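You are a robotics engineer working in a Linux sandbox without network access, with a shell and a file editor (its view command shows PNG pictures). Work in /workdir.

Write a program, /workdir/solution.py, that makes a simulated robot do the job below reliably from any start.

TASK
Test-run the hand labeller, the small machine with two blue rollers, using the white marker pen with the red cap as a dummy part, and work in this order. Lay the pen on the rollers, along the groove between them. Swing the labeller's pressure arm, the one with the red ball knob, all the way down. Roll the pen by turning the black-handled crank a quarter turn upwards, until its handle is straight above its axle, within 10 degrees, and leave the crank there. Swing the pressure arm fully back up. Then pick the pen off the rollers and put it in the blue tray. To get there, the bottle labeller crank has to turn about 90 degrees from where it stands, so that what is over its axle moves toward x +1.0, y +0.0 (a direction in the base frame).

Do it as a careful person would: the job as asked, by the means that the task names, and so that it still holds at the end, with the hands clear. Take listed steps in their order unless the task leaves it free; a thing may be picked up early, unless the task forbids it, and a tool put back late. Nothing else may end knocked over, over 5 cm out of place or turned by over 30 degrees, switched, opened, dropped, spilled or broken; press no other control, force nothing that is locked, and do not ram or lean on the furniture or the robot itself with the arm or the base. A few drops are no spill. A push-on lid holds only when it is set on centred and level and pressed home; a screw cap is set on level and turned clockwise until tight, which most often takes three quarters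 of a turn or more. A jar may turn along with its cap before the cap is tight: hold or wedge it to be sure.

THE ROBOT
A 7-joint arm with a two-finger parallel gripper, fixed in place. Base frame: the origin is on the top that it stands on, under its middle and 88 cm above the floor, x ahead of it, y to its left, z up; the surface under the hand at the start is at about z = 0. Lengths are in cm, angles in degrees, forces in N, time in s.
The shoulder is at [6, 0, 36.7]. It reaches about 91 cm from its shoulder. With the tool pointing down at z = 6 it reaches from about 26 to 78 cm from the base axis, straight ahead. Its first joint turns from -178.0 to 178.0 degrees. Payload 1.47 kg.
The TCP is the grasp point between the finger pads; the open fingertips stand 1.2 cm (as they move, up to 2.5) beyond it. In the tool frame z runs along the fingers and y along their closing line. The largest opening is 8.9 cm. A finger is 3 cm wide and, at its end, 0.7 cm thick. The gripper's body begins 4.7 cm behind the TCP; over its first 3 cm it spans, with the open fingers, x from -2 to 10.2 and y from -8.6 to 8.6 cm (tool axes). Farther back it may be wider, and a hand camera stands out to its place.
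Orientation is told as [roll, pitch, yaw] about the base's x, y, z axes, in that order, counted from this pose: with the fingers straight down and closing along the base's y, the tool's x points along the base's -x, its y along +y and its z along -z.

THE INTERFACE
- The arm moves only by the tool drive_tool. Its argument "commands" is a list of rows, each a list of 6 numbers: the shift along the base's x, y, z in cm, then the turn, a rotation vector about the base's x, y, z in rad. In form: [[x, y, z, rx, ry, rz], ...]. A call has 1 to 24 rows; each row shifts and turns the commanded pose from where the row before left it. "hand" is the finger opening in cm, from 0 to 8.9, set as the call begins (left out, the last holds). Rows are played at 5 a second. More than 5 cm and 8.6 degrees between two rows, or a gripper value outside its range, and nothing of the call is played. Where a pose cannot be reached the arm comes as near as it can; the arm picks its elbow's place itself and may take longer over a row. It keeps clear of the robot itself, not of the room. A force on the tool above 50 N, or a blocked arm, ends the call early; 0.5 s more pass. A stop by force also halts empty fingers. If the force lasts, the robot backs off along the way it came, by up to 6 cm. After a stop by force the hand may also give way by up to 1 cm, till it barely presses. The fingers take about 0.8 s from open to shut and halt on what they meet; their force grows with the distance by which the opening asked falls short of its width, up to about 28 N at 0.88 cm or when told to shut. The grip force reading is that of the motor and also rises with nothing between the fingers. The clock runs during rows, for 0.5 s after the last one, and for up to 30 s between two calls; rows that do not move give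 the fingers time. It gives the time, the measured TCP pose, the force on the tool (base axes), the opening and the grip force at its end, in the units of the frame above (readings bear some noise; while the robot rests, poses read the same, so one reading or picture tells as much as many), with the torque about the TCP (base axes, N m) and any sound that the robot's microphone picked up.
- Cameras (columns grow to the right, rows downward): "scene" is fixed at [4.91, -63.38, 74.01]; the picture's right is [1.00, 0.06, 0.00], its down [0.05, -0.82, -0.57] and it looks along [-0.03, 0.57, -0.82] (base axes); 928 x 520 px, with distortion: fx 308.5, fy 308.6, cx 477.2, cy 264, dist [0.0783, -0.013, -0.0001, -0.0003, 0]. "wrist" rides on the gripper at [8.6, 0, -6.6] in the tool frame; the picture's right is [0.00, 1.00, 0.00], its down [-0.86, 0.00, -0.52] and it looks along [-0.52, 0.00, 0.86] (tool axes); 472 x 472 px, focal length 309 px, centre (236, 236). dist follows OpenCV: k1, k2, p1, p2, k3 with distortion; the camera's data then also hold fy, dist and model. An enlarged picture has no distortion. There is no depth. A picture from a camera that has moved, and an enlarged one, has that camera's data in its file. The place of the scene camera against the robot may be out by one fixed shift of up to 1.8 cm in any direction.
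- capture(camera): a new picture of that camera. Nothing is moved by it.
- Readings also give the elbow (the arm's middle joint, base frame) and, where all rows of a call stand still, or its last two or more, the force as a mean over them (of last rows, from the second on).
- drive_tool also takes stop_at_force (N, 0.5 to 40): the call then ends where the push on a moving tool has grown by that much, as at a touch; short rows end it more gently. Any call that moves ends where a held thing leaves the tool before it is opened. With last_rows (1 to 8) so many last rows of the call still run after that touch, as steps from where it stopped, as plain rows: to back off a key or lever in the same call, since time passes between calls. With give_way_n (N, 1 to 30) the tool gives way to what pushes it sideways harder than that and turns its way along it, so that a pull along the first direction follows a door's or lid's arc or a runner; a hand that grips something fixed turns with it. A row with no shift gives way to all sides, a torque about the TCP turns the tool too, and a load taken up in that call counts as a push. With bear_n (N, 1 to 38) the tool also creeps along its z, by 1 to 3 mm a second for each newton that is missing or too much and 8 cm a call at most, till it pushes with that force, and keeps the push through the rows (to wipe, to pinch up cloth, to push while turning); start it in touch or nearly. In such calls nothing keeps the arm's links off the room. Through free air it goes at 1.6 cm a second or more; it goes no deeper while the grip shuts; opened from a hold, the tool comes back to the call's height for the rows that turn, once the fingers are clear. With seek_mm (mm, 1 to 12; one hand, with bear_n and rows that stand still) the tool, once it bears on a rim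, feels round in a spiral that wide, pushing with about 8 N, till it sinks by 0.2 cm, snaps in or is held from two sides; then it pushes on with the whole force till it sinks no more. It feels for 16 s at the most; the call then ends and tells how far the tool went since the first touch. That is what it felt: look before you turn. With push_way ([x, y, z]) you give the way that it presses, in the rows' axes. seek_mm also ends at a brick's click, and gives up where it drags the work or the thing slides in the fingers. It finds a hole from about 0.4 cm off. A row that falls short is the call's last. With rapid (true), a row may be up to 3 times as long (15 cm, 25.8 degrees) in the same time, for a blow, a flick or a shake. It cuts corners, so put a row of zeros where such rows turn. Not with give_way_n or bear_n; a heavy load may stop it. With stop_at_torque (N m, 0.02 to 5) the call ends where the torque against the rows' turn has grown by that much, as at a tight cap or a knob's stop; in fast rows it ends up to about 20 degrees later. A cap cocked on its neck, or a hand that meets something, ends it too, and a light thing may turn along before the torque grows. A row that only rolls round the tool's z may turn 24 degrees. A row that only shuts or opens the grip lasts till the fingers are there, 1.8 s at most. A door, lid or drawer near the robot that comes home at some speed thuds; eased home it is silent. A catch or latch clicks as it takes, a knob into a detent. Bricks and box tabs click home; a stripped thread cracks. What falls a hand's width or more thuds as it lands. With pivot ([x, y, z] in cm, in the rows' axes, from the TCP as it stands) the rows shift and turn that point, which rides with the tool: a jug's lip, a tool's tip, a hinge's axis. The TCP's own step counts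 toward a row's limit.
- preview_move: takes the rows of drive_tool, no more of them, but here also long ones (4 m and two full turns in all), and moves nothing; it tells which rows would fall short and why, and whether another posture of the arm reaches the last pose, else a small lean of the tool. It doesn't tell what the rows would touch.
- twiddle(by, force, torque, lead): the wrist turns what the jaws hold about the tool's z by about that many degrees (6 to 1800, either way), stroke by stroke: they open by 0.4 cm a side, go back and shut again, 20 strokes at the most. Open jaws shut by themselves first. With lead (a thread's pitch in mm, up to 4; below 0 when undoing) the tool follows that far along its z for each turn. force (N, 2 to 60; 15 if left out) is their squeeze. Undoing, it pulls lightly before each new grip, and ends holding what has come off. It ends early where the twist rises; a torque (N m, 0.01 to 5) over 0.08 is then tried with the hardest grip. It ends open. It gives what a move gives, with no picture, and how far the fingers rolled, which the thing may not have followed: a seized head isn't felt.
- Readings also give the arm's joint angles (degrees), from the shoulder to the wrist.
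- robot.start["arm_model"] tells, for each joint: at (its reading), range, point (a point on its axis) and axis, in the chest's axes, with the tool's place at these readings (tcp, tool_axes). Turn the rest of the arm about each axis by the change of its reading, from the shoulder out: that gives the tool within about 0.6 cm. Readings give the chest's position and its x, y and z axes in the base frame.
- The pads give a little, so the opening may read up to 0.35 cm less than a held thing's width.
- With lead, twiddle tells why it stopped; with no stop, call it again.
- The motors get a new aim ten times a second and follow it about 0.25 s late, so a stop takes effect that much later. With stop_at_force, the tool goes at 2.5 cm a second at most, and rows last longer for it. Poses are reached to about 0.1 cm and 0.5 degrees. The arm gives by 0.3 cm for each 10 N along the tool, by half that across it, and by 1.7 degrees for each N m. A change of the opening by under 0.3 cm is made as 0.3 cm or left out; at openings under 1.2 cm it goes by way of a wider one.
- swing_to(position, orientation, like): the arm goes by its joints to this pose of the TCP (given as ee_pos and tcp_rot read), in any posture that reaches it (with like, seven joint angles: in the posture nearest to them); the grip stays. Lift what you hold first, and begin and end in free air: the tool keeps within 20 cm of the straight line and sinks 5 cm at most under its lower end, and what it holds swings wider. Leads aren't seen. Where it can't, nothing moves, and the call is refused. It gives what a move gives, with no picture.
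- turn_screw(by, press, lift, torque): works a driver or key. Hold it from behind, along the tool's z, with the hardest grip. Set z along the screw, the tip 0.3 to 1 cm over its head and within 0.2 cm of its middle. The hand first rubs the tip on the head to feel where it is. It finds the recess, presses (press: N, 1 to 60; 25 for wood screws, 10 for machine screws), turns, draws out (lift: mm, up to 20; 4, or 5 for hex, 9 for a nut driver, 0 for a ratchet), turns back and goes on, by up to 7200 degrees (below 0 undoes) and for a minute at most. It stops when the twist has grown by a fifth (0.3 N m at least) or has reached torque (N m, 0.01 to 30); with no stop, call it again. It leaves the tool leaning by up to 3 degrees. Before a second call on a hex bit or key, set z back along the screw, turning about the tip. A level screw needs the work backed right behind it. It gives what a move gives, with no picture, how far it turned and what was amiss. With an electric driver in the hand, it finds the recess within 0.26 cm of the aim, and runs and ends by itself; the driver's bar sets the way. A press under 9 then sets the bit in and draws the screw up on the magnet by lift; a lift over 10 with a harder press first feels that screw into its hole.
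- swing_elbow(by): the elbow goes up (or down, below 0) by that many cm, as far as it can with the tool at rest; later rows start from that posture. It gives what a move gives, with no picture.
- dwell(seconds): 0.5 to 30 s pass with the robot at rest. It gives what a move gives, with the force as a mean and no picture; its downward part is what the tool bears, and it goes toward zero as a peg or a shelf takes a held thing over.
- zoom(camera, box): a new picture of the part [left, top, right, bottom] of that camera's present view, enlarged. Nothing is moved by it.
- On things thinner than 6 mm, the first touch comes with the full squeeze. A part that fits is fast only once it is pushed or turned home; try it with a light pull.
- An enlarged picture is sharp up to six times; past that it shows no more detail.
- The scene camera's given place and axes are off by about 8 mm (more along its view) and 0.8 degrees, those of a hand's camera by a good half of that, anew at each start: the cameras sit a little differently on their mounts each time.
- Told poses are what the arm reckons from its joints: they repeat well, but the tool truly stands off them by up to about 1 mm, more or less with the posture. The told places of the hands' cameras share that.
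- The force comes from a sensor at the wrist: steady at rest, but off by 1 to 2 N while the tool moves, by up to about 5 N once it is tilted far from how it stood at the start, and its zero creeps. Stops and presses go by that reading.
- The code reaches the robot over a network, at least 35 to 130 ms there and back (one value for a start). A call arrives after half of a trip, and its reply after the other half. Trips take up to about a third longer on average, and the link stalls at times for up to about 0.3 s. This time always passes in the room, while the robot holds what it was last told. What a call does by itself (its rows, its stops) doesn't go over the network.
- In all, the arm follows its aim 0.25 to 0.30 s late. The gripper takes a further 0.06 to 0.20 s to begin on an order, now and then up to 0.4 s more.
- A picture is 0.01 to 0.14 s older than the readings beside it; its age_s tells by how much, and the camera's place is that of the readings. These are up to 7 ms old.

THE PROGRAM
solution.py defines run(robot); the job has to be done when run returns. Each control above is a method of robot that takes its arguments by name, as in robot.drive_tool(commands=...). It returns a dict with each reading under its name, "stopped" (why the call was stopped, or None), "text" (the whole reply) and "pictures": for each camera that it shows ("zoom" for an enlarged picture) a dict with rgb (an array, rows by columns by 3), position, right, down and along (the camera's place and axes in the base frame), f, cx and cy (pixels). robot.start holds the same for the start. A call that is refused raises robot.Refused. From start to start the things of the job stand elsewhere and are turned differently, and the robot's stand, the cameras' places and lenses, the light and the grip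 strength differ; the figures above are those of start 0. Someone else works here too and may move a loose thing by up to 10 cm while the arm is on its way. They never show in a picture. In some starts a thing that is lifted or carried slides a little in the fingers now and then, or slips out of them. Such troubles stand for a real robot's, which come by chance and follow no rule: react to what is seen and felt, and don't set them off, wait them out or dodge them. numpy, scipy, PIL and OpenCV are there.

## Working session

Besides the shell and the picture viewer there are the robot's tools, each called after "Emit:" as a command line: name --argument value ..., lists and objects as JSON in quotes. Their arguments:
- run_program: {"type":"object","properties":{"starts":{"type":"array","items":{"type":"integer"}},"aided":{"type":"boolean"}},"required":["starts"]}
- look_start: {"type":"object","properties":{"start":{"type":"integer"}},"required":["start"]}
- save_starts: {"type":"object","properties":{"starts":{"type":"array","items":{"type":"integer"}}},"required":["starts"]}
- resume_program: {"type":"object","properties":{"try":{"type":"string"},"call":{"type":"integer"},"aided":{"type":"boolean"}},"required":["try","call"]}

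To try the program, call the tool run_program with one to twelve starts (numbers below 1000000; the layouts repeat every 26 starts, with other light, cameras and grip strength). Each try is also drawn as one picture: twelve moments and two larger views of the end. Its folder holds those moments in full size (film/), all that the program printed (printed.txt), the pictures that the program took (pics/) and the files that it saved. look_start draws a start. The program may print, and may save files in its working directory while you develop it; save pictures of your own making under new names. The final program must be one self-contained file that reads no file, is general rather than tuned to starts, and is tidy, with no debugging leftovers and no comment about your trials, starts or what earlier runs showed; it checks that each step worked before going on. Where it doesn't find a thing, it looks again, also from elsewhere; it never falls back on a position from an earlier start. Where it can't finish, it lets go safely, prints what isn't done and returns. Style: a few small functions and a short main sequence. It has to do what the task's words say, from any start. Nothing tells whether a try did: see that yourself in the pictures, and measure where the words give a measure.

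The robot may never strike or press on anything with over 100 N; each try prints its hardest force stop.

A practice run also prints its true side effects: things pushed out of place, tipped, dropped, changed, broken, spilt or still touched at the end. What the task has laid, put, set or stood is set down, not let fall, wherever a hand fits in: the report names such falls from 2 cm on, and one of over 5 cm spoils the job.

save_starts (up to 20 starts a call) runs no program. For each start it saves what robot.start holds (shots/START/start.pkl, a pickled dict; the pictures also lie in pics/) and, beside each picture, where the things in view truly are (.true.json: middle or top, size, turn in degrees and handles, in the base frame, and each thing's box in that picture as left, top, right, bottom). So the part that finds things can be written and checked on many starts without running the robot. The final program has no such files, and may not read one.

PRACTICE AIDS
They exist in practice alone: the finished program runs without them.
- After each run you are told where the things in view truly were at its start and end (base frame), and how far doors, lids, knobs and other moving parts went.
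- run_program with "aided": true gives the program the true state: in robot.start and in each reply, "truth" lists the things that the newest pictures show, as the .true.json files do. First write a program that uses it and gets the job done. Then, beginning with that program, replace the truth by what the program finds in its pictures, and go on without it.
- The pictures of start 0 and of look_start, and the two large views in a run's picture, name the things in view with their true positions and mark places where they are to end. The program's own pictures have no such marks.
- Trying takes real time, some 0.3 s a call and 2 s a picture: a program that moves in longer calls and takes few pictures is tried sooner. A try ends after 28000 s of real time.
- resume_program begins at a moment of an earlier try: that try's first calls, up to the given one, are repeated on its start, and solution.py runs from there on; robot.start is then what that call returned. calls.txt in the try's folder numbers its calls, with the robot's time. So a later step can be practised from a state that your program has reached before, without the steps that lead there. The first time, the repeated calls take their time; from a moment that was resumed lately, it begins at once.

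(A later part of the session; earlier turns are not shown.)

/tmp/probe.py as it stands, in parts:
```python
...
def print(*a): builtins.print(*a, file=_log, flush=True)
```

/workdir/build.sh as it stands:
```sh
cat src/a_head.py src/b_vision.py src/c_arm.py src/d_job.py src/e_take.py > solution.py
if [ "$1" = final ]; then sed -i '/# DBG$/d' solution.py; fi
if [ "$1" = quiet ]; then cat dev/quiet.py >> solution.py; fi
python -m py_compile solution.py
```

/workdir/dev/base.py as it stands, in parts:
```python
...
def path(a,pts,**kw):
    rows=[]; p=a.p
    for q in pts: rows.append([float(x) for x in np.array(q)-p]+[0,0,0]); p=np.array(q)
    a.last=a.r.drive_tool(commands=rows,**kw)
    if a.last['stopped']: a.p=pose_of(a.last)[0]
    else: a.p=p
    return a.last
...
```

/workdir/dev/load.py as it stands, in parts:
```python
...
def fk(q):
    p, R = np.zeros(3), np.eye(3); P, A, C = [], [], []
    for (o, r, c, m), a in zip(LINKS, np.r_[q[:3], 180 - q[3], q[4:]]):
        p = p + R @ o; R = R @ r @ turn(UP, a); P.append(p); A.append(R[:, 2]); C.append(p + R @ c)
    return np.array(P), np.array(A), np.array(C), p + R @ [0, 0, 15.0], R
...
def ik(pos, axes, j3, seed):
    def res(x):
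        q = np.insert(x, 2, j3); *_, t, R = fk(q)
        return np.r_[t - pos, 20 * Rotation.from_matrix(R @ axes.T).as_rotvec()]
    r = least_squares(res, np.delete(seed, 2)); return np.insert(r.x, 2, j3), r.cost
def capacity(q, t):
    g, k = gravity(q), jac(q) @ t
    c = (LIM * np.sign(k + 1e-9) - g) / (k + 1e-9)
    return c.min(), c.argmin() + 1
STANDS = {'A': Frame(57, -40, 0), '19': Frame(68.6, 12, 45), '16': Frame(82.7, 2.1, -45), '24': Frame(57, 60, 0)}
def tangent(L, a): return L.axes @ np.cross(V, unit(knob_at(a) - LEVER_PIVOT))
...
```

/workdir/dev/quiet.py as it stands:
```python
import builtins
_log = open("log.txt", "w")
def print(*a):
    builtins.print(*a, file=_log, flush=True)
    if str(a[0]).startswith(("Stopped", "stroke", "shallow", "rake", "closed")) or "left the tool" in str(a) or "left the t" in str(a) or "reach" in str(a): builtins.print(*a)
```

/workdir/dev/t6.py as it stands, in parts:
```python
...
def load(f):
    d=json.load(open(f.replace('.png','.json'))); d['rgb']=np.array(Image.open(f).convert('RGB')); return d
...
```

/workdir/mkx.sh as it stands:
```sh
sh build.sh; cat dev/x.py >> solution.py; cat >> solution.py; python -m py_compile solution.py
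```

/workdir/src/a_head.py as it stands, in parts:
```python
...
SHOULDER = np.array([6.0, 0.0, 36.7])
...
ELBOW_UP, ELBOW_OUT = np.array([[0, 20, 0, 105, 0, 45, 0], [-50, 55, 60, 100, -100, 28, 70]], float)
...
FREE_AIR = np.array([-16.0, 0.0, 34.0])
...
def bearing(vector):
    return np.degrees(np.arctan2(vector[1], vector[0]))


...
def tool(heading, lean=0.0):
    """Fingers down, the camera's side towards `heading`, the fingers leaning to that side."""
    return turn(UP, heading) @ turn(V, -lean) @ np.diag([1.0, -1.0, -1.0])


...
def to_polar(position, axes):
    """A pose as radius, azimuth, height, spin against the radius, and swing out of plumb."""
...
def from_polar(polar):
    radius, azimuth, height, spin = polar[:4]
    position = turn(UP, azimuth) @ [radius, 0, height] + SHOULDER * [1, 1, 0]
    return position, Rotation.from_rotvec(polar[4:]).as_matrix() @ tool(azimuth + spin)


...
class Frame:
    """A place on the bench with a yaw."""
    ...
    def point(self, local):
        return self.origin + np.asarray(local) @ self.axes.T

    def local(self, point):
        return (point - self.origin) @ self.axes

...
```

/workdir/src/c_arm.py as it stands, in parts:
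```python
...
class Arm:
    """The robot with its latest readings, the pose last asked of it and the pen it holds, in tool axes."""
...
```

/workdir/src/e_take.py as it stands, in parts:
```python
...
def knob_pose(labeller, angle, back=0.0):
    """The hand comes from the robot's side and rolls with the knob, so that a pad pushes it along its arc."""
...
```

View /tmp/m14.png

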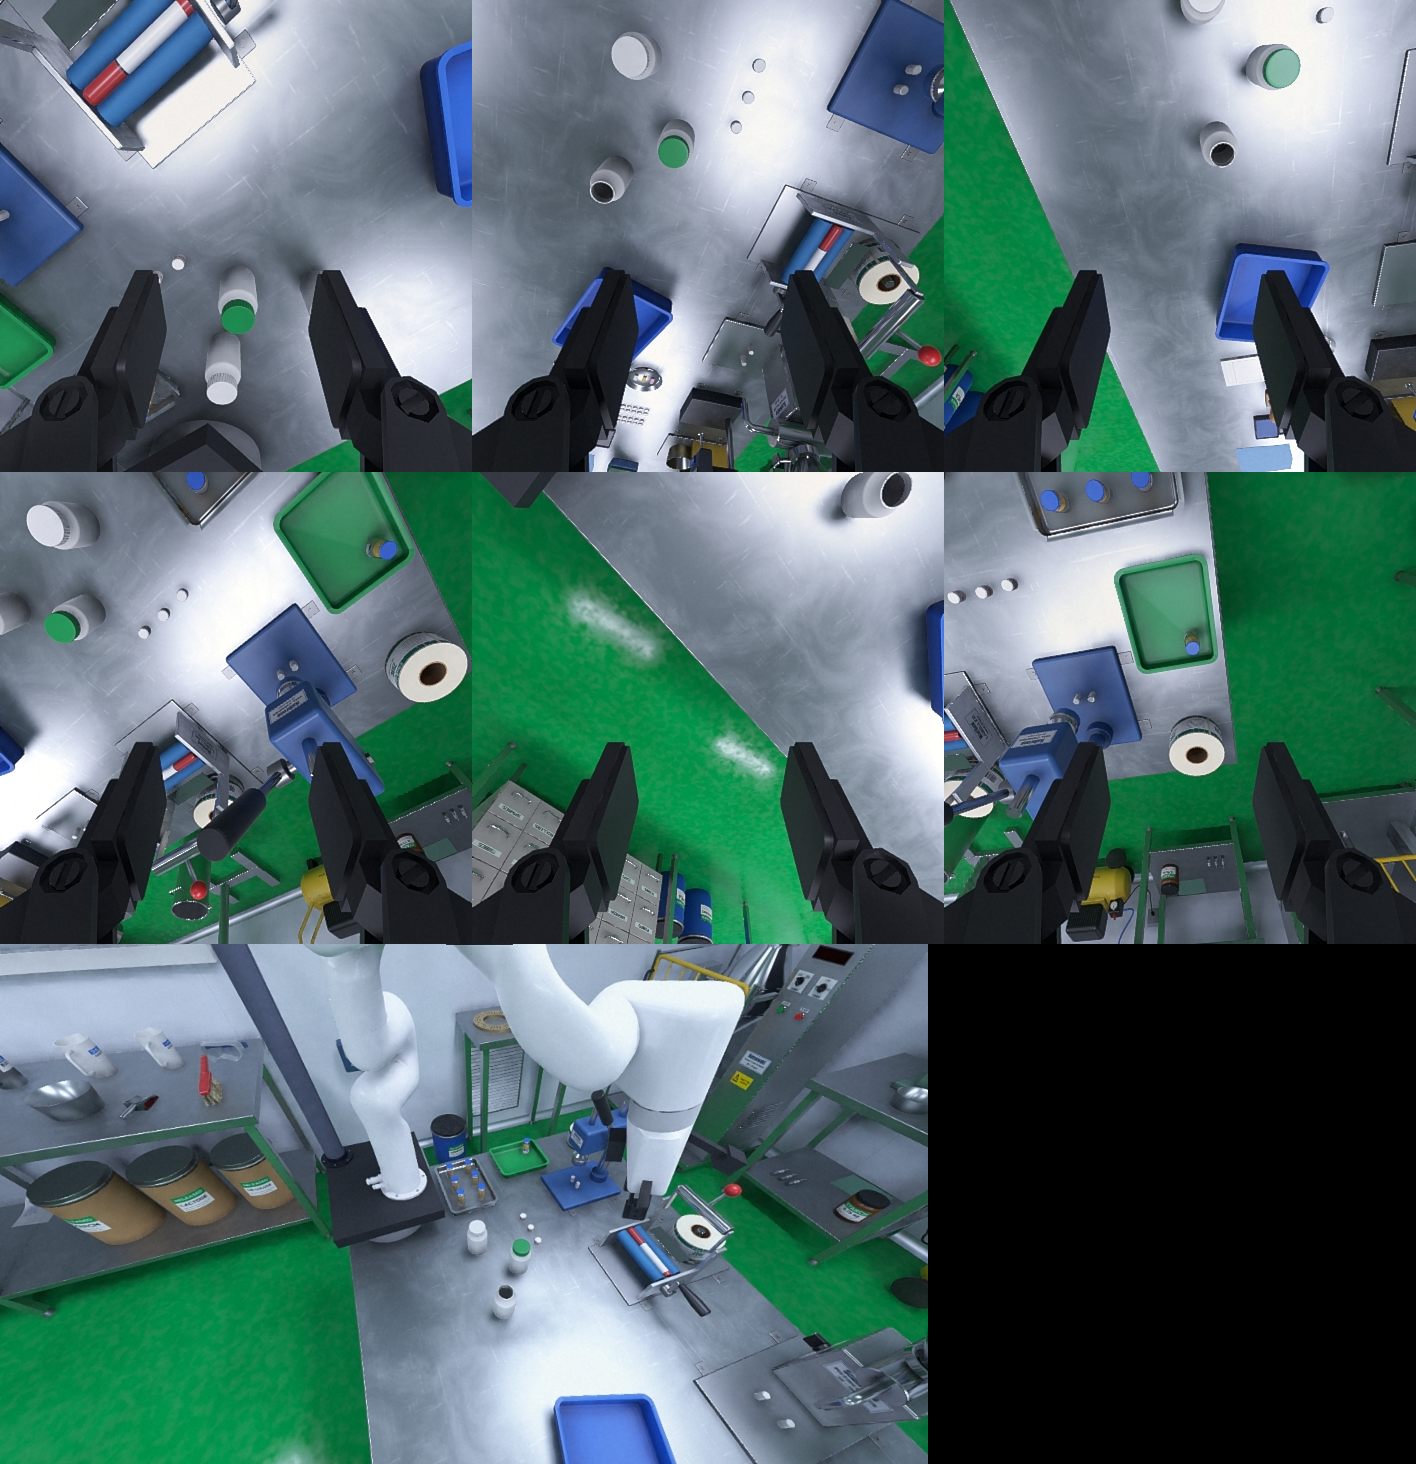

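```bash
cd /workdir && cat dev/x.py; tail -22 runs/074_start21/calls.txt; sh mkx.sh <<'E'
def run(robot):
    a0 = Arm(robot); L0 = Frame(57, -40, 0)
    print(a0.position, a0.joints)
    position, axes = L0.point(FREE_AIR), knob_pose(L0, 0)[1]
    _, azimuth, _, spin = to_polar(position, axes)[:4]
    like = ELBOW_OUT + [azimuth, 0, 0, 0, 0, 0, -spin]
    orientation = Rotation.from_matrix(axes @ tool(180).T).as_euler("xyz", degrees=True)
    print(like, orientation)
    r = robot.swing_to(position=position.tolist(), orientation=orientation.tolist(), like=like.tolist())
    print(r["text"])
E
```

```text
KNOWN = {2: ((40.1, 57.07, 89.82), (-.44, .24, .54, .1, -.16, -.07)), 24: ((57., 59.86, .48), (-.78, .34, .65, -.05, -.08, -.29)),
         19: ((68.56, 12.11, 44.85), (-.56, .31, -.37, .1, -.1, -.2)), 1: ((57.03, -40.05, -.25), (-.3, -.59, .22, .09, -.1, .19))}
class X:
    def __init__(s, robot, start):
        s.robot = robot; s.arm = Arm(robot); s.arm.read(robot.dwell(seconds=.5)); s.arm.aim = s.arm.position, s.arm.axes
        s.L = Frame(*KNOWN[start][0]); s.arm.mount = np.array(KNOWN[start][1]); s.gap = 3.0; s.v = 0; s.setup(0, 0)
        s.rest, s.rest_t = s.arm.force, s.arm.torque
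    def setup(s, lean, yaw):
        h = far_side(s.L); s.up = tool(h - yaw * np.sign(wrap(h - s.L.yaw)), lean)
        s.across = -np.sign(s.up[:, 1] @ s.L.axes[:, 0]) / 2
        s.v0 = -np.sign(s.up[:, 0] @ s.L.axes[:, 1]) * (1.5 if lean == 0 else 0.0)
    def pose(s, u, z, t, gap):
        return corner_pose(s.L.point([u, s.v0 + s.v, z]), turn(s.L.axes[:, 1], -t) @ s.up, s.across * gap)
    def go(s, u, z, t, gap=None, step=.15, pressing=True, **o):
        if gap is not None and gap != s.gap: o['hand'] = gap; s.gap = gap
        s.aim = [u, z, t]
        return s.arm.follow([s.pose(u, z, t, s.gap)], step=step, degrees=1.5 if step < .9 else 6, pressing=pressing, **o)
    def by(s, du=0, dz=0, dt=0, dg=0, **o):
        s.go(s.aim[0] + du, s.aim[1] + dz, s.aim[2] + dt, round(s.gap + dg, 2), **o)
    def ready(s, u, t, gap, z=7.9):
        s.go(u, z, t, gap, step=1, pressing=False); s.arm.read(s.robot.dwell(seconds=.5)); s.rest, s.rest_t = s.arm.force, s.arm.torque
    def F(s): return ((s.arm.force - s.rest) @ s.L.axes) * [-1, 1, 1]
    def tip(s): return s.L.local(s.arm.corner(s.across * s.arm.gap)) - [0, s.v0 + s.v, 0]
    def back(s):
        a = s.arm; r = a.corner(s.across * a.gap) - a.position
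        return -(((a.torque - s.rest_t) * 100 - np.cross(r, a.force - s.rest)) @ s.L.axes[:, 1]) / (2.07 - s.tip()[0])
    def s(s):
        return '(%.2f,%.2f)F%.0f,%.0f,%.0f b%.1f' % (*s.tip()[[0, 2]], *s.F(), s.back())
    def truth(s):
        return {t['name']: t for t in s.robot.capture(camera='wrist').get('truth', [])}
    def t(s):
        T = s.truth(); p = T.get('marker pen'); c = s.L.local(np.array(p['centre']))
        return 'p(%.1f,%.1f)r%d i%.0f' % (c[0], c[2], p['tilt'], T.get('bottle labeller idle roller', {}).get('now', 0))
    def bear(s, i, f, k=.04, most=.2):
        for _ in range(8):
            m = f - s.F()[i]
            if m < .8: break
            d = min(k * m, most); s.by(du=d * (i == 0), dz=-d * (i == 2))
    def reset(s):
        up = s.up, s.across, s.v0; s.setup(0, 0)
        s.go(-1.0, 8.2, 3, 0.0, step=1, pressing=False)
        s.arm.follow([s.pose(-1.0, 7.45, 3, 0), s.pose(1.0, 7.45, 3, 0), s.pose(1.0, 8.4, 4, 0)], step=.25)
        s.up, s.across, s.v0 = up
class Y(X):
    roll = 0
    def setup(s, lean, yaw): s.v0 = 0; s.across = 0
    def pose(s, u, z, t, gap):
        axes = turn(s.L.axes[:, 1], t) @ turn(s.L.axes[:, 0], s.roll) @ tool(s.L.yaw + 180)
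        return corner_pose(s.L.point([u, s.v, z]), axes, s.across * gap)
def arc(x, g, rho):
    u, z = 2.07 - rho * np.cos(np.radians(g)), 6 + rho * np.sin(np.radians(g))
    return u, z, max(5, np.degrees(np.arctan2(u + x.gap / 2 - .1, 20.6 - z)) + 1)
def along(x, g0, g1, rho):
    gs = np.linspace(g0, g1, int(abs(g1 - g0) / 4) + 2)[1:]
    x.arm.follow([x.pose(*arc(x, g, rho), x.gap) for g in gs], step=.3, degrees=3, pressing=True); x.aim = list(arc(x, g1, rho))
def strokes(x, n, rho=2.7):
    for i in range(n):
        x.ready(-.9, 5, 1.9, z=7.7)
        x.arm.follow([x.pose(-.85, 7.2, 5, 1.9), x.pose(*arc(x, 23, rho), 1.9)], step=.25, pressing=True); out = [x.s()]
        along(x, 23, 36, rho); out += [x.s(), x.t()]
        along(x, 36, 52, rho); out += [x.s(), x.t()]
        print(i, ' '.join(out))
        if np.hypot(*x.F()[[0, 2]]) > 2: return True
def unflip(arm, L):
    arm.via_hub(np.r_[48, bearing(L.origin - SHOULDER) - 15, 45, 0, 0, 0, 0])
    az = bearing(arm.position - SHOULDER)
    r = arm.robot.swing_to(position=arm.reply['ee_pos'], orientation=arm.reply['tcp_rot'], like=[az, 0, 0, 100, 0, 90, 0])
    arm.read(r); print('unflipped', arm.joints)
83 153.8 s capture
84 159.3 s drive_tool
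85 159.4 s capture
86 165.7 s drive_tool
87 167.3 s drive_tool
88 169.0 s drive_tool
89 171.0 s drive_tool
90 171.1 s capture
91 172.7 s drive_tool
92 178.2 s drive_tool
93 179.6 s drive_tool
94 180.6 s drive_tool
95 180.7 s capture
96 183.0 s drive_tool
97 184.4 s drive_tool
98 186.1 s drive_tool
99 188.3 s drive_tool
100 190.5 s drive_tool
101 192.2 s drive_tool
102 197.3 s drive_tool
103 198.8 s drive_tool
104 202.8 s drive_tool
```

Emit:
resume_program --try "074_start22" --call 33

```text
start 22: the program ran to its end; ended at 65 s after 1 calls; force stops 0; side effects: crimper lever is still touched; picture: runs/075_start22/film.png
truly, at the start (base frame, cm): marker pen middle [31.9, -45.4, 0.9], turned -134.0 degrees; bottle labeller rollers top [57.0, -40.0, 6.7], turned -90.0 degrees; bottle labeller pressure arm middle [64.2, -40.0, 20.6], turned to -0.0 degrees (shut 0.0, open 85.0); bottle labeller crank middle [54.0, -43.8, 6.0], turned to 90.0 degrees (shut 0.0, open 360.0); catch tray middle [13.1, -75.5, 2.5], turned 63.0 degrees; vial crimper lever middle [52.8, -17.4, 30.0], turned to -0.0 degrees (shut 0.0, open 70.0); vial crimper ram middle [54.5, -11.0, 16.6], slid to -0.0 (shut 0.0, open 4.5); bottle cap middle [20.0, -21.0, 9.3], turned 155.0 degrees; uncrimped vial middle [27.3, -4.8, 3.2], turned -159.0 degrees; uncrimped vial middle [27.3, 0.9, 3.2], turned 132.0 degrees; bottle cap middle [28.0, -30.0, 9.3], turned -61.0 degrees; uncrimped vial middle [27.0, 6.7, 3.2], turned 142.0 degrees; serum vial middle [49.0, 9.5, 3.2], turned 24.0 degrees; desiccant canister middle [35.8, -16.5, 1.0], turned -107.0 degrees; uncrimped vial middle [20.7, -4.6, 3.2], turned -166.0 degrees; uncrimped vial middle [20.7, 1.0, 3.2],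 turned 39.0 degrees
truly, at the end (base frame, cm): marker pen middle [57.1, -40.2, 6.8], turned 90.0 degrees; bottle labeller rollers top [57.0, -40.0, 6.7], turned -90.0 degrees; bottle labeller pressure arm middle [64.2, -40.0, 20.6], turned to -0.0 degrees (shut 0.0, open 85.0); bottle labeller crank middle [54.0, -43.8, 6.0], turned to 90.0 degrees (shut 0.0, open 360.0); catch tray middle [13.1, -75.5, 2.5], turned 63.0 degrees; bottle cap middle [28.0, -30.0, 9.3], turned -61.0 degrees; pill bottle middle [28.0, -30.0, 4.9], turned -61.0 degrees; pill bottle middle [20.0, -39.0, 4.9], turned -40.0 degrees; vial crimper lever middle [52.8, -17.4, 30.0], turned to -0.0 degrees (shut 0.0, open 70.0); bottle cap middle [20.0, -21.0, 9.3], turned 155.0 degrees; desiccant canister middle [36.0, -25.4, 1.0], turned 16.0 degrees; bottle labeller idle roller middle [59.1, -40.0, 6.0], turned to -3.7 degrees (shut 0.0, open 360.0); desiccant canister middle [36.1, -20.9, 1.0], turned -162.0 degrees; pill bottle middle [20.0, -21.0, 4.9], turned 155.0 degrees; desiccant canister middle [35.8, -16.5, 1.0], turned -107.0 degrees; label roll middle [71.5, -40.0, 5.0], turned 144.0 degrees
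truly, parts that move: bottle labeller pressure arm turns from 0 (shut) to 85 (open) degrees: -0 at the start, -0 to -0 on the way, -0 at the end; bottle labeller crank turns from 0 (shut) to 360 (open) degrees: 90 at the start, 90 to 90 on the way, 90 at the end; vial crimper lever turns from 0 (shut) to 70 (open) degrees: -0 at the start, -0 to -0 on the way, -0 at the end; vial crimper ram slides from 0 (shut) to 45 (open) mm: -0 at the start, -0 to -0 on the way, 0 at the end; bottle labeller idle roller turns from 0 (shut) to 360 (open) degrees: 0 at the start, -3.8 to 0 on the way, -3.7 at the end; syrup filler stroke dial turns from 0 (shut) to 180 (open) degrees: 90 at the start, 90 to 90 on the way, 90 at the end
[ 40.83 -40.12  34.  ] [-10.1, 6.1, -38.8, 111.6, -0.5, 54.8, 42.5]
[ -98.81407483   55.           60.          100.         -100.
   28.           77.18592517] [ -7.60998678  34.26617253 121.6509254 ]
time: 64.9
ee_pos: [34.35, -42.65, 30.08]
tcp_rot: [75.9, 9.8, 154.9]
ft_force: [0.7, 0.2, -0.1]
wrist_torque: [-0.03, 0.02, -0.08]
finger_gap: 2.68
finger_force: 0.1
joint angles: [-74.8, 17.1, 46.2, 130.4, -94.5, 84.3, 61.2]
elbow: [12.79, -10.6, 63.6]
the wrist leant on something, up to 42 N
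chest position: [-0.01, -0.01, 36.72]
chest axes: [[1.0, 0.0002, 0.0], [-0.0002, 1.0, 0.0], [0.0, 0.0, 1.0]]
stops so far: 1
stopped: the arm was blocked; the commanded pose is now the measured one
```

```bash
cd /workdir && for s in 10 28 16; do echo == $s; grep -E "swing \[|knob grip|leg" runs/073_start$s/log.txt | cut -c1-150; done; ls shots | head -30; python - <<'E'
import json,glob
for f in sorted(glob.glob('/workdir/shots/0/pics/*true.json')+glob.glob('/workdir/shots/22/pics/*true.json'))[:2]:
    for t in json.load(open(f)) if isinstance(json.load(open(f)),list) else json.load(open(f))['things']:
        if 'crimper' in t['name'] or 'filler' in t['name'] or 'gauge' in t['name']: print(t)
E
```

```text
== 10
swing [-46.2, 3.9, -0.7, 113.1, -6.3, 53.3, 46.4] [-137.2, 65.3, 106.1, 130.2, -86.7, 60.3, 59.7] None
knob grip 2.55 [-0.9 -0.5  0.1] 27.7 [-78.3, 70.0, 77.8, 84.0, -98.1, 59.0, 68.5]
  leg 62.8 3.6 2.55 [17.9 -7.2  0.7] [-88.7, 67.2, 80.5, 95.9, -99.8, 57.6, 88.6]
  leg 43.1 6.3 2.55 [17.8 -6.1  9.4] [-97.7, 66.9, 82.4, 105.2, -102.0, 55.7, 106.3]
  leg 25.9 8.8 2.55 [ 9.9 -2.1 19.2] [-103.8, 67.4, 82.0, 111.7, -105.1, 53.2, 121.0]
  leg 8.4 8.6 2.55 [ 4.  -1.5 20. ] [-107.0, 70.0, 80.5, 115.3, -110.0, 52.8, 134.2]
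  leg -0.8 10.2 2.55 [ 1.  -0.5 26. ] [-107.4, 70.6, 78.4, 116.0, -112.3, 51.5, 135.7]
  leg -1.6 12.0 2.52 [ 5.  -1.6 28.8] [-107.2, 70.9, 78.1, 115.8, -113.0, 51.2, 135.9]
swing [-137.4, 64.9, 106.1, 130.3, -86.4, 60.0, 116.9] [-57.4, -0.7, -1.4, 125.1, 51.1, 44.6, -2.6] None
swing [-54.1, -0.5, -4.7, 124.8, 51.1, 44.8, -2.1] [-154.9, 22.6, 105.8, 134.4, -48.0, 22.2, 99.0] None
knob grip 2.55 [0.4 0.4 0.5] 28.0 [-78.4, 34.3, 35.8, 113.6, -85.6, 14.2, 140.5]
  leg 68.9 9.4 2.55 [-25.6  11.9  -6.7] [-81.1, 33.9, 43.5, 111.9, -72.6, 22.3, 112.2]
  leg 50.3 7.4 2.55 [-23.6   8.6  -2.3] [-78.9, 35.9, 45.9, 106.3, -69.6, 27.0, 98.1]
  leg 30.7 6.4 2.52 [-22.3   4.1  -1.1] [-75.1, 41.0, 48.0, 98.1, -69.8, 33.0, 84.3]
  leg 9.5 4.8 2.52 [-20.    2.3   1.7] [-68.6, 46.9, 47.0, 88.6, -70.7, 36.7, 70.5]
  leg -2.6 4.7 2.52 [-20.1   1.4   3.4] [-64.3, 50.7, 45.8, 82.4, -70.7, 38.8, 66.5]
  leg -3.8 6.0 2.52 [-27.8   3.2   6.3] [-64.0, 51.1, 45.6, 81.7, -70.6, 38.8, 66.3]
swing [-152.7, 24.9, 104.2, 133.8, -51.5, 24.1, 44.2] [-37.4, 4.2, -12.3, 112.7, 3.5, 53.5, -13.3] None
== 28
swing [60.3, 5.7, -8.2, 110.4, -5.9, 55.9, 55.0] [-55.2, 19.9, 106.7, 133.0, -52.7, 25.1, 55.5] None
knob grip 2.57 [ 2.6 -1.8  0.8] 28.3 [36.5, 52.5, 43.4, 76.4, -69.6, 41.5, 69.0]
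  leg 60.8 1.5 2.57 [11.1 -7.5 -1. ] [28.3, 43.3, 43.9, 91.1, -70.7, 34.8, 90.5]
  leg 39.3 4.5 2.57 [10.9 -6.8  5.4] [24.2, 36.3, 41.0, 102.1, -72.1, 27.2, 111.8]
  leg 20.0 6.7 2.57 [ 5.6 -3.3 12. ] [22.3, 33.7, 37.8, 108.7, -78.6, 21.0, 132.2]
  leg -0.3 5.7 2.57 [ 0.8 -2.9 13. ] [24.0, 34.8, 32.9, 110.7, -88.1, 17.7, 150.2]
  leg -1.0 7.5 2.57 [-0.5 -1.6 19.1] [24.1, 34.9, 32.7, 110.7, -88.5, 17.7, 150.7]
swing [-0.3, -10.0, 51.8, 137.0, 12.2, 14.4, 65.2] [88.9, -3.6, -45.3, 128.4, 48.5, 35.1, 6.5] None
swing [88.8, -3.6, -45.1, 128.5, 49.0, 35.1, 6.4] [-55.8, 19.3, 107.2, 133.0, -51.4, 24.7, 111.5] None
knob grip 2.57 [ 0.5 -0.2 -0.2] 27.6 [17.9, 37.5, 41.3, 110.8, -88.7, 23.3, 148.1]
  leg 64.9 5.4 2.57 [-16.4   6.5  -4.2] [17.1, 37.8, 47.1, 106.8, -77.7, 30.0, 121.1]
  leg 43.9 5.0 2.52 [-15.6   3.8  -3. ] [20.9, 41.5, 48.9, 98.7, -74.1, 35.7, 102.7]
  leg 21.9 3.9 2.52 [-13.3  -0.2  -1.6] [27.2, 47.4, 48.8, 87.8, -73.2, 40.8, 85.3]
  leg -0.8 3.3 2.52 [-13.8  -2.4   1.3] [34.2, 55.8, 49.1, 74.9, -75.0, 45.7, 70.8]
  leg -2.7 3.9 2.52 [-17.3  -0.6   2.3] [34.8, 56.4, 48.9, 73.8, -75.0, 45.7, 70.4]
  leg -3.3 5.9 2.52 [-31.4   2.7   6.4] [35.0, 56.7, 48.8, 73.3, -74.7, 45.8, 70.1]
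swing [-53.1, 22.3, 105.2, 132.6, -55.2, 26.7, 56.9] [60.0, 4.7, -10.6, 111.9, 3.1, 53.6, -11.2] None
== 16
swing [-6.3, 27.1, 19.6, 86.2, -0.4, 50.2, -35.2] [-46.5, 37.5, 70.2, 106.8, -86.7, 36.8, 59.4] None
knob grip 2.55 [ 2.8  2.2 -0.1] 27.8 [-30.4, 75.3, 59.7, 52.3, -77.5, 33.5, 15.5]
  leg 62.5 3.6 2.55 [12.8 11.   0.3] [-35.9, 67.7, 58.4, 68.3, -86.0, 31.1, 13.8]
  leg 42.2 5.7 2.55 [11.2  7.6  6.7] [-37.9, 62.1, 55.9, 78.7, -91.8, 28.4, 10.3]
  leg 24.2 8.0 2.55 [ 7.3  2.3 13.7] [-37.6, 59.5, 53.7, 84.8, -99.6, 27.7, 7.5]
  leg 5.7 7.5 2.55 [ 2.8  0.9 14.7] [-35.5, 59.4, 50.4, 87.1, -105.0, 26.5, 4.5]
  leg -0.4 9.7 2.55 [ 1.5 -0.9 20.3] [-34.9, 60.1, 49.6, 87.3, -107.3, 26.2, 6.8]
  leg -0.4 12.2 2.55 [ 1.8 -3.6 26.6] [-35.6, 60.8, 50.9, 87.5, -109.0, 27.1, 7.4]
swing [-45.0, 35.1, 67.2, 106.8, -84.4, 34.3, 2.4] [45.2, 30.7, -30.9, 88.5, -27.5, 50.0, 170.9] None
swing [66.3, 43.8, -62.2, 89.9, 3.2, 45.9, 152.7] [-45.5, 35.8, 68.1, 106.7, -84.9, 35.1, 2.1] None
knob grip 2.55 [-1.8  0.9  0.1] 28.1 [-35.8, 60.6, 50.8, 87.2, -103.4, 26.7, 2.3]
  leg 65.4 6.3 2.55 [-14.1  -6.9  -7.1] [-38.2, 61.5, 55.7, 84.2, -94.2, 29.5, 7.2]
  leg 45.0 5.7 2.55 [-12.8  -3.7  -5.5] [-37.6, 63.9, 57.4, 77.3, -88.4, 30.5, 10.8]
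  leg 24.6 5.6 2.51 [-13.4  -0.4  -3.1] [-35.1, 68.3, 58.3, 67.3, -82.5, 31.8, 13.9]
  leg 3.6 5.0 2.51 [-12.8   1.1   1.5] [-30.8, 75.7, 61.4, 53.3, -79.2, 34.1, 15.3]
  leg -2.7 4.8 2.51 [-13.5   0.8   2.3] [-28.5, 78.3, 62.4, 47.4, -77.0, 35.2, 11.1]
  leg -3.2 6.8 2.51 [-23.   -5.2   5.5] [-27.9, 78.6, 62.4, 46.4, -76.8, 35.4, 10.2]
swing [-46.6, 37.5, 70.1, 106.9, -87.3, 36.4, 60.1] [14.0, 32.5, -2.6, 72.9, -0.7, 65.0, 10.7] None
0
1
10
11
12
13
14
15
16
17
18
19
2
20
21
22
23
24
25
3
4
5
6
7
8
9
{'name': 'vial crimper lever', 'centre': [52.8, -17.4, 30.0], 'handles': [[49.8, -17.4, 34.3]], 'moves': 'turns', 'axis': [0.0, -1.0, 0.0], 'pivot': [59.0, -17.4, 21.1], 'now': -0.0, 'shut_open': [0.0, 70.0], 'box': [717, 171, 747, 249]}
{'name': 'vial crimper lever', 'centre': [52.8, -17.4, 30.0], 'handles': [[49.8, -17.4, 34.3]], 'moves': 'turns', 'axis': [0.0, -1.0, 0.0], 'pivot': [59.0, -17.4, 21.1], 'now': -0.0, 'shut_open': [0.0, 70.0]}
```

```bash
cd /workdir && sh build.sh final && cat > dev/t9.py <<'E'
import sys; sys.path.insert(0,'dev'); sys.path.insert(0,'.')
from load import *
np.set_printoptions(linewidth=200,suppress=True)
for name, L in STANDS.items():
    print(name)
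    for j3 in (-60,-40,-20,0,15,30,45,60,80):
        out=[]; q=np.array([bearing(L.origin-SHOULDER)-j3*.6,35,j3,100,-j3*1.2,20,100. if name!='16' else 0])
        for a in (85,70,55,30,5):
            p,ax=knob_pose(L,a); q,c=ik(p,ax,j3,q)
            out.append('%4.0f J%d'%capacity(q,tangent(L,a))+('!' if c>.01 else ' '))
            if a==85:q0=q
        print('  ',j3,*out,q0.round(),'elbow',L.local(fk(q0)[0][3]).round())
E
python dev/t9.py
```

```text
A
   -60   39 J4    32 J4    29 J4    33 J4    51 J4  [ 18.  49. -60. 114.  94.  25.  10.] elbow [-27.  43.  54.]
   -40   32 J4    27 J4    26 J4    31 J4    54 J4  [  3.  37. -40. 114.  82.  11.  11.] elbow [-30.  38.  58.]
   -20   30 J4    27 J4    26 J4    33 J4    66 J4  [-14.  31. -20. 116.  63.   1.  22.] elbow [-33.  34.  59.]
   0   31 J4    28 J4    28 J4    37 J4    84 J3  [-47.  28.   0. 118. -56.  -1. 123.] elbow [-38.  27.  60.]
   15   33 J4    30 J4    31 J4    42 J4    78 J3  [-61.  29.  15. 115. -73.   5. 135.] elbow [-41.  24.  60.]
   30   36 J4    33 J4    34 J4    50 J4    73 J3  [-74.  32.  30. 114. -82.  11. 139.] elbow [-43.  22.  59.]
   45   42 J4    39 J4    41 J4    47 J3    69 J3  [-86.  38.  45. 113. -89.  20. 140.] elbow [-46.  19.  58.]
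   60   32 J3    31 J3    32 J3    38 J3    69 J3  [-97.  48.  60. 114. -97.  31. 139.] elbow [-49.  16.  55.]
   80   17 J3    18 J3    20 J3    29 J3    95 J3  [-107.   72.   80.  115. -110.   54.  133.] elbow [-54.  12.  45.]
19
   -60   40 J4    32 J4    29 J4    33 J4    52 J4  [ 70.  48. -60. 116.  92.  22.  15.] elbow [-29.  41.  54.]
   -40   32 J4    28 J4    26 J4    31 J4    54 J4  [ 54.  36. -40. 117.  79.   7.  18.] elbow [-32.  36.  58.]
   -20   30 J4!   27 J4    26 J4    32 J4    64 J4  [ 26.  27. -20. 125. -22.  -6. 101.] elbow [-37.  28.  61.]
   0   31 J4    28 J4    28 J4    36 J4    86 J4  [  3.  26.   0. 118. -69.   2. 139.] elbow [-40.  24.  61.]
   15   32 J4    29 J4    30 J4    39 J4    86 J3  [-11.  27.  15. 117. -79.   7. 145.] elbow [-42.  22.  60.]
   30   34 J4    32 J4    32 J4    46 J4    81 J3  [-24.  30.  30. 116. -85.  13. 147.] elbow [-44.  19.  60.]
   45   39 J4    36 J4    37 J4    52 J3    77 J3  [-36.  35.  45. 116. -91.  21. 147.] elbow [-46.  17.  58.]
   60   35 J3    35 J3    36 J3    42 J3    76 J3  [-48.  45.  60. 116. -98.  32. 146.] elbow [-49.  13.  56.]
   80   18 J3    19 J3    21 J3    31 J3   102 J3  [ -59.   70.   80.  118. -111.   56.  139.] elbow [-54.   8.  46.]
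16
   -60   20 J3    21 J3    23 J3    35 J3    91 J1  [  50.   68.  -60.   87.  105.   27. -124.] elbow [-51. -27.  45.]
   -40   32 J2    32 J3    33 J3    42 J3    78 J3  [  39.   57.  -40.   86.   93.   13. -128.] elbow [-47. -29.  49.]
   -20   23 J2!   26 J2!   32 J2!   52 J3    76 J3  [ 13.  48. -20.  91. -60. -11.   2.] elbow [-38. -35.  52.]
   0   21 J2    24 J2    28 J4    43 J4    82 J3  [ -2.  47.   0.  89. -68.  -2.  -2.] elbow [-34. -39.  53.]
   15   22 J2    24 J2    26 J4    35 J4    91 J1  [-13.  49.  15.  87. -83.   6.   5.] elbow [-32. -41.  52.]
   30   25 J2    25 J4    26 J4    32 J4    68 J4  [-23.  52.  30.  86. -93.  14.   6.] elbow [-30. -44.  51.]
   45   30 J2    28 J4    28 J4    33 J4    57 J4  [ -32.   58.   45.   87. -101.   23.    4.] elbow [-27. -46.  49.]
   60   36 J2    36 J4    33 J4    37 J4    55 J4  [ -41.   67.   60.   88. -110.   33.   -0.] elbow [-25. -49.  46.]
   80   18 J3    24 J3    40 J3    48 J4    60 J4  [ -48.   85.   80.   91. -123.   50.   -9.] elbow [-23. -52.  38.]
24
   -60   20 J3    21 J3    23 J3    36 J3    85 J1  [ 98.  74. -60.  82. 124.  19. 226.] elbow [-50. -31.  42.]
   -40   29 J2    31 J3    32 J3    42 J3    85 J1  [ 86.  63. -40.  77. 123.   7. 208.] elbow [-46. -32.  47.]
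   -20   21 J2    25 J2    30 J2    51 J3    80 J3  [ 72.  58. -20.  68. 142.  -4. 172.] elbow [-41. -35.  48.]
   0   19 J2    21 J2    25 J2    46 J4    82 J3  [  48.   52.    0.   75. -125.    3.   59.] elbow [-33. -40.  51.]
   15   20 J2    22 J2    26 J2    37 J4    85 J1  [  38.   52.   15.   78. -123.   10.   47.] elbow [-31. -43.  51.]
   30   23 J2    25 J2    26 J4    33 J4    69 J4  [  27.   55.   30.   81. -123.   17.   37.] elbow [-29. -45.  50.]
   45   27 J2    29 J4    28 J4    33 J4    56 J4  [  18.   61.   45.   83. -126.   25.   28.] elbow [-26. -48.  48.]
   60   33 J2    35 J2    34 J4    37 J4    53 J4  [   9.   70.   60.   86. -131.   34.   18.] elbow [-24. -51.  44.]
   80   17 J3    22 J3    35 J3    48 J4    57 J4  [   1.   89.   80.   89. -140.   48.    2.] elbow [-22. -54.  36.]
```

```bash
cd /workdir && cat > dev/t10.py <<'E'
import sys; sys.path.insert(0,'dev'); sys.path.insert(0,'.')
from load import *
np.set_printoptions(linewidth=200,suppress=True)
STANDS['2']=Frame(40,57,90)
def J(q):
    P,A,_,t,R=fk(q); s=np.array([1,1,1,-1,1,1,1.])
    return np.r_[np.cross(A,t-P).T,20*A.T]*s
def solve(q,p,ax,n=30):
    q=np.array(q,float)
    for _ in range(n):
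        *_,t,R=fk(q); e=np.r_[p-t,20*Rotation.from_matrix(ax@R.T).as_rotvec()]
        j=J(q); d=np.degrees(j.T@np.linalg.solve(j@j.T+1.0*np.eye(6),e)); q+=d*min(1,10/max(abs(d).max(),1e-9))
    return q
def track(q,p1,ax1,n=40):
    *_,p0,ax0=fk(q); rv=Rotation.from_matrix(ax1@ax0.T).as_rotvec()
    for f in np.linspace(0,1,n+1)[1:]: q=solve(q,p0+f*(p1-p0),Rotation.from_rotvec(f*rv).as_matrix()@ax0,4)
    return q
if __name__=='__main__':
    L=STANDS['A']
    for q,a in (([-154.9,22.6,105.8,134.4,-48,22.2,99],85),([-137.2,65.3,106.1,130.2,-86.7,60.3,59.7],0)):
        print(track(track(q,*knob_pose(L,a,8)),*knob_pose(L,a)).round())
    for r,z in ((58,48),(62,47)):
      for name,L in STANDS.items():
        az=bearing(L.origin-SHOULDER); p=from_polar(np.r_[r,az,z,0,0,0,0])[0]
        for a in (0,85):
            ax=knob_pose(L,a)[1]; spin=to_polar(p,ax)[3]
            for post in ([0,20,0,100,0,45,0],[-45,35,50,100,-50,45,30],[-50,55,60,100,-100,28,70]):
                q=solve(np.array(post)+[az,0,0,0,0,0,-spin],p,ax,60)
                k=track(track(q,*knob_pose(L,a,8)),*knob_pose(L,a))
                print(r,z,name,a,(q-[az,0,0,0,0,0,-spin]).round(),'->',k.round(),'%.0f'%capacity(k,tangent(L,a))[0])
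E
python dev/t10.py
```

```text
[-81.  36.  40. 114. -87.  16. 140.]
[-79.  70.  78.  85. -98.  59.  69.]
58 48 A 0 [  2.  -5.  -1. 112.  -8.  39.   6.] -> [-31.  38.  -2.  90. -19.  18.  40.] 88
58 48 A 0 [-69. -13.  65. 111.  13.  39.  -8.] -> [-63.  47.  41.  86. -66.  34.  65.] 80
58 48 A 0 [-88.  32. 107. 108. -53.  55.  34.] -> [-71.  54.  56.  85. -79.  43.  68.] 84
58 48 A 85 [  2.  -5.  -1. 112.  -8.  39.   6.] -> [-35.  27.  -9. 123. -20.  -5.  93.] 30
58 48 A 85 [-69. -13.  65. 111.  13.  39.  -8.] -> [-76.  33.  33. 114. -83.  13. 139.] 36
58 48 A 85 [-88.  32. 107. 108. -53.  55.  34.] -> [-96.  47.  59. 114. -96.  30. 139.] 33
58 48 19 0 [  3.  -5.  -1. 111. -12.  40.   9.] -> [ 18.  37.  -3.  91. -24.  19.  48.] 97
58 48 19 0 [-69. -13.  65. 111.   8.  40.  -5.] -> [-131.  -45.  141.   91.   32.   21.   11.] 66
58 48 19 0 [-87.  30. 106. 108. -53.  56.  34.] -> [-22.  53.  56.  86. -80.  44.  73.] 94
58 48 19 85 [  3.  -5.  -1. 111. -12.  40.   9.] -> [ 19.  26. -15. 123. -41.  -4. 117.] 30
58 48 19 85 [-69. -13.  65. 111.   8.  40.  -5.] -> [-150.  -27.  163.  125.   25.   -5.   60.] 30
58 48 19 85 [-87.  30. 106. 108. -53.  56.  34.] -> [-47.  44.  59. 116. -98.  32. 146.] 36
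58 48 16 0 [  0.  -9.  -0. 122.  -3.  22.   3.] -> [ -5.  60.   2.  58.   6.  17. -21.] 88
58 48 16 0 [-114.   19.  119.  120.  -39.   28.   27.] -> [-24.  67.  37.  55. -52.  24.   9.] 77
58 48 16 0 [-97.  34. 111. 117. -61.  40.  40.] -> [-30.  74.  58.  53. -75.  33.  14.] 63
58 48 16 85 [  0.  -9.  -0. 122.  -3.  22.   3.] -> [  9.  46.  -8.  97. -17.  -8. -45.] 22
58 48 16 85 [-114.   19.  119.  120.  -39.   28.   27.] -> [-20.  51.  25.  86. -90.  11.   6.] 24
58 48 16 85 [-97.  34. 111. 117. -61.  40.  40.] -> [ -36.   61.   51.   87. -104.   27.    3.] 32
58 48 24 0 [ -4. -10.   2. 130. -21.   6.  18.] -> [ 37.  65.  10.  58. -28.   4.   8.] 87
58 48 24 0 [-42. -14.  42. 130.  17.   6. -12.] -> [ 23.  72.  40.  51. -76.  16.  29.] 73
58 48 24 0 [-106.   28.  114.  123.  -75.   27.   54.] -> [ 18.  77.  56.  51. -92.  23.  30.] 61
58 48 24 85 [ -4. -10.   2. 130. -21.   6.  18.] -> [  38.   52.   14.   78. -123.    9.   47.] 20
58 48 24 85 [-42. -14.  42. 130.  17.   6. -12.] -> [-112.  -54.  157.   94.   -8.  -20.  -40.] 23
58 48 24 85 [-106.   28.  114.  123.  -75.   27.   54.] -> [  13.   65.   53.   85. -128.   30.   22.] 30
58 48 2 0 [  4.  -4.  -1. 110. -15.  41.  11.] -> [ 67.  43.  -3.  81. -24.  25.  50.] 109
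58 48 2 0 [-68. -12.  66. 111.   4.  40.  -2.] -> [ 36.  52.  44.  77. -70.  42.  70.] 105
58 48 2 0 [-87.  29. 106. 107. -53.  57.  34.] -> [ 31.  57.  55.  76. -79.  48.  72.] 114
58 48 2 85 [  4.  -4.  -1. 110. -15.  41.  11.] -> [ 66.  29. -13. 117. -41.   0. 121.] 29
58 48 2 85 [-68. -12.  66. 111.   4.  40.  -2.] -> [-97. -32. 157. 119.  23.  -2.  67.] 29
58 48 2 85 [-87.  29. 106. 107. -53.  57.  34.] -> [  6.  46.  57. 111. -95.  34. 147.] 36
62 47 A 0 [  2.   3.  -1. 104.  -7.  38.   5.] -> [-30.  38.  -3.  90. -17.  18.  39.] 88
62 47 A 0 [-70.  10.  75. 104. -24.  41.  16.] -> [-63.  47.  41.  86. -65.  34.  65.] 80
62 47 A 0 [-74.  33.  94. 101. -55.  54.  33.] -> [-72.  55.  58.  85. -80.  44.  68.] 85
62 47 A 85 [  2.   3.  -1. 104.  -7.  38.   5.] -> [-35.  27.  -9. 123. -19.  -5.  91.] 30
62 47 A 85 [-70.  10.  75. 104. -24.  41.  16.] -> [-76.  33.  33. 114. -84.  13. 139.] 36
62 47 A 85 [-74.  33.  94. 101. -55.  54.  33.] -> [-96.  47.  60. 114. -97.  30. 139.] 32
62 47 19 0 [  4.   3.  -2. 104. -11.  39.   8.] -> [ 20.  37.  -4.  92. -22.  19.  47.] 98
62 47 19 0 [-66.  10.  73. 103. -26.  42.  18.] -> [-15.  46.  42.  87. -68.  36.  71.] 89
62 47 19 0 [-73.  31.  93. 100. -55.  56.  34.] -> [-23.  54.  58.  86. -81.  45.  74.] 95
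62 47 19 85 [  4.   3.  -2. 104. -11.  39.   8.] -> [ 20.  26. -16. 123. -38.  -4. 114.] 30
62 47 19 85 [-66.  10.  73. 103. -26.  42.  18.] -> [-30.  32.  37. 116. -88.  17. 147.] 36
62 47 19 85 [-73.  31.  93. 100. -55.  56.  34.] -> [-48.  45.  60. 116. -98.  32. 146.] 35
62 47 16 0 [  1.  -1.  -0. 115.  -3.  21.   3.] -> [ -5.  60.   3.  58.   5.  17. -20.] 89
62 47 16 0 [-97.   6.  98. 115. -19.  22.  13.] -> [-23.  67.  37.  55. -51.  24.   8.] 78
62 47 16 0 [-84.  32.  98. 110. -62.  38.  40.] -> [-30.  75.  59.  53. -76.  34.  14.] 62
62 47 16 85 [  1.  -1.  -0. 115.  -3.  21.   3.] -> [  9.  46.  -8.  97. -13.  -8. -49.] 22
62 47 16 85 [-97.   6.  98. 115. -19.  22.  13.] -> [-19.  50.  24.  86. -89.  10.   6.] 24
62 47 16 85 [-84.  32.  98. 110. -62.  38.  40.] -> [ -37.   61.   52.   87. -105.   28.    2.] 33
62 47 24 0 [ -0.  -2.  -2. 122. -25.   5.  21.] -> [ 38.  64.   8.  58. -23.   3.   4.] 87
62 47 24 0 [-63.  -5.  62. 123.  -5.   4.   6.] -> [ 23.  72.  40.  51. -76.  16.  29.] 73
62 47 24 0 [-91.  24.  97. 116. -75.  24.  54.] -> [ 18.  78.  57.  51. -93.  24.  30.] 61
62 47 24 85 [ -0.  -2.  -2. 122. -25.   5.  21.] -> [  49.   52.   -1.   75. -126.    3.   60.] 19
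62 47 24 85 [-63.  -5.  62. 123.  -5.   4.   6.] -> [  20.   59.   42.   83. -125.   23.   29.] 26
62 47 24 85 [-91.  24.  97. 116. -75.  24.  54.] -> [  13.   65.   54.   85. -128.   30.   22.] 30
62 47 2 0 [  5.   3.  -3. 103. -14.  40.  11.] -> [ 68.  43.  -4.  81. -22.  24.  49.] 109
62 47 2 0 [-63.  10.  70. 102. -29.  44.  20.] -> [ 37.  51.  41.  77. -68.  41.  70.] 104
62 47 2 0 [-71.  30.  92. 100. -56.  57.  34.] -> [ 30.  58.  56.  76. -81.  49.  72.] 116
62 47 2 85 [  5.   3.  -3. 103. -14.  40.  11.] -> [ 68.  29. -14. 117. -38.  -0. 118.] 29
62 47 2 85 [-63.  10.  70. 102. -29.  44.  20.] -> [ 21.  36.  38. 111. -86.  22. 147.] 35
62 47 2 85 [-71.  30.  92. 100. -56.  57.  34.] -> [  6.  47.  58. 111. -96.  35. 147.] 34
```

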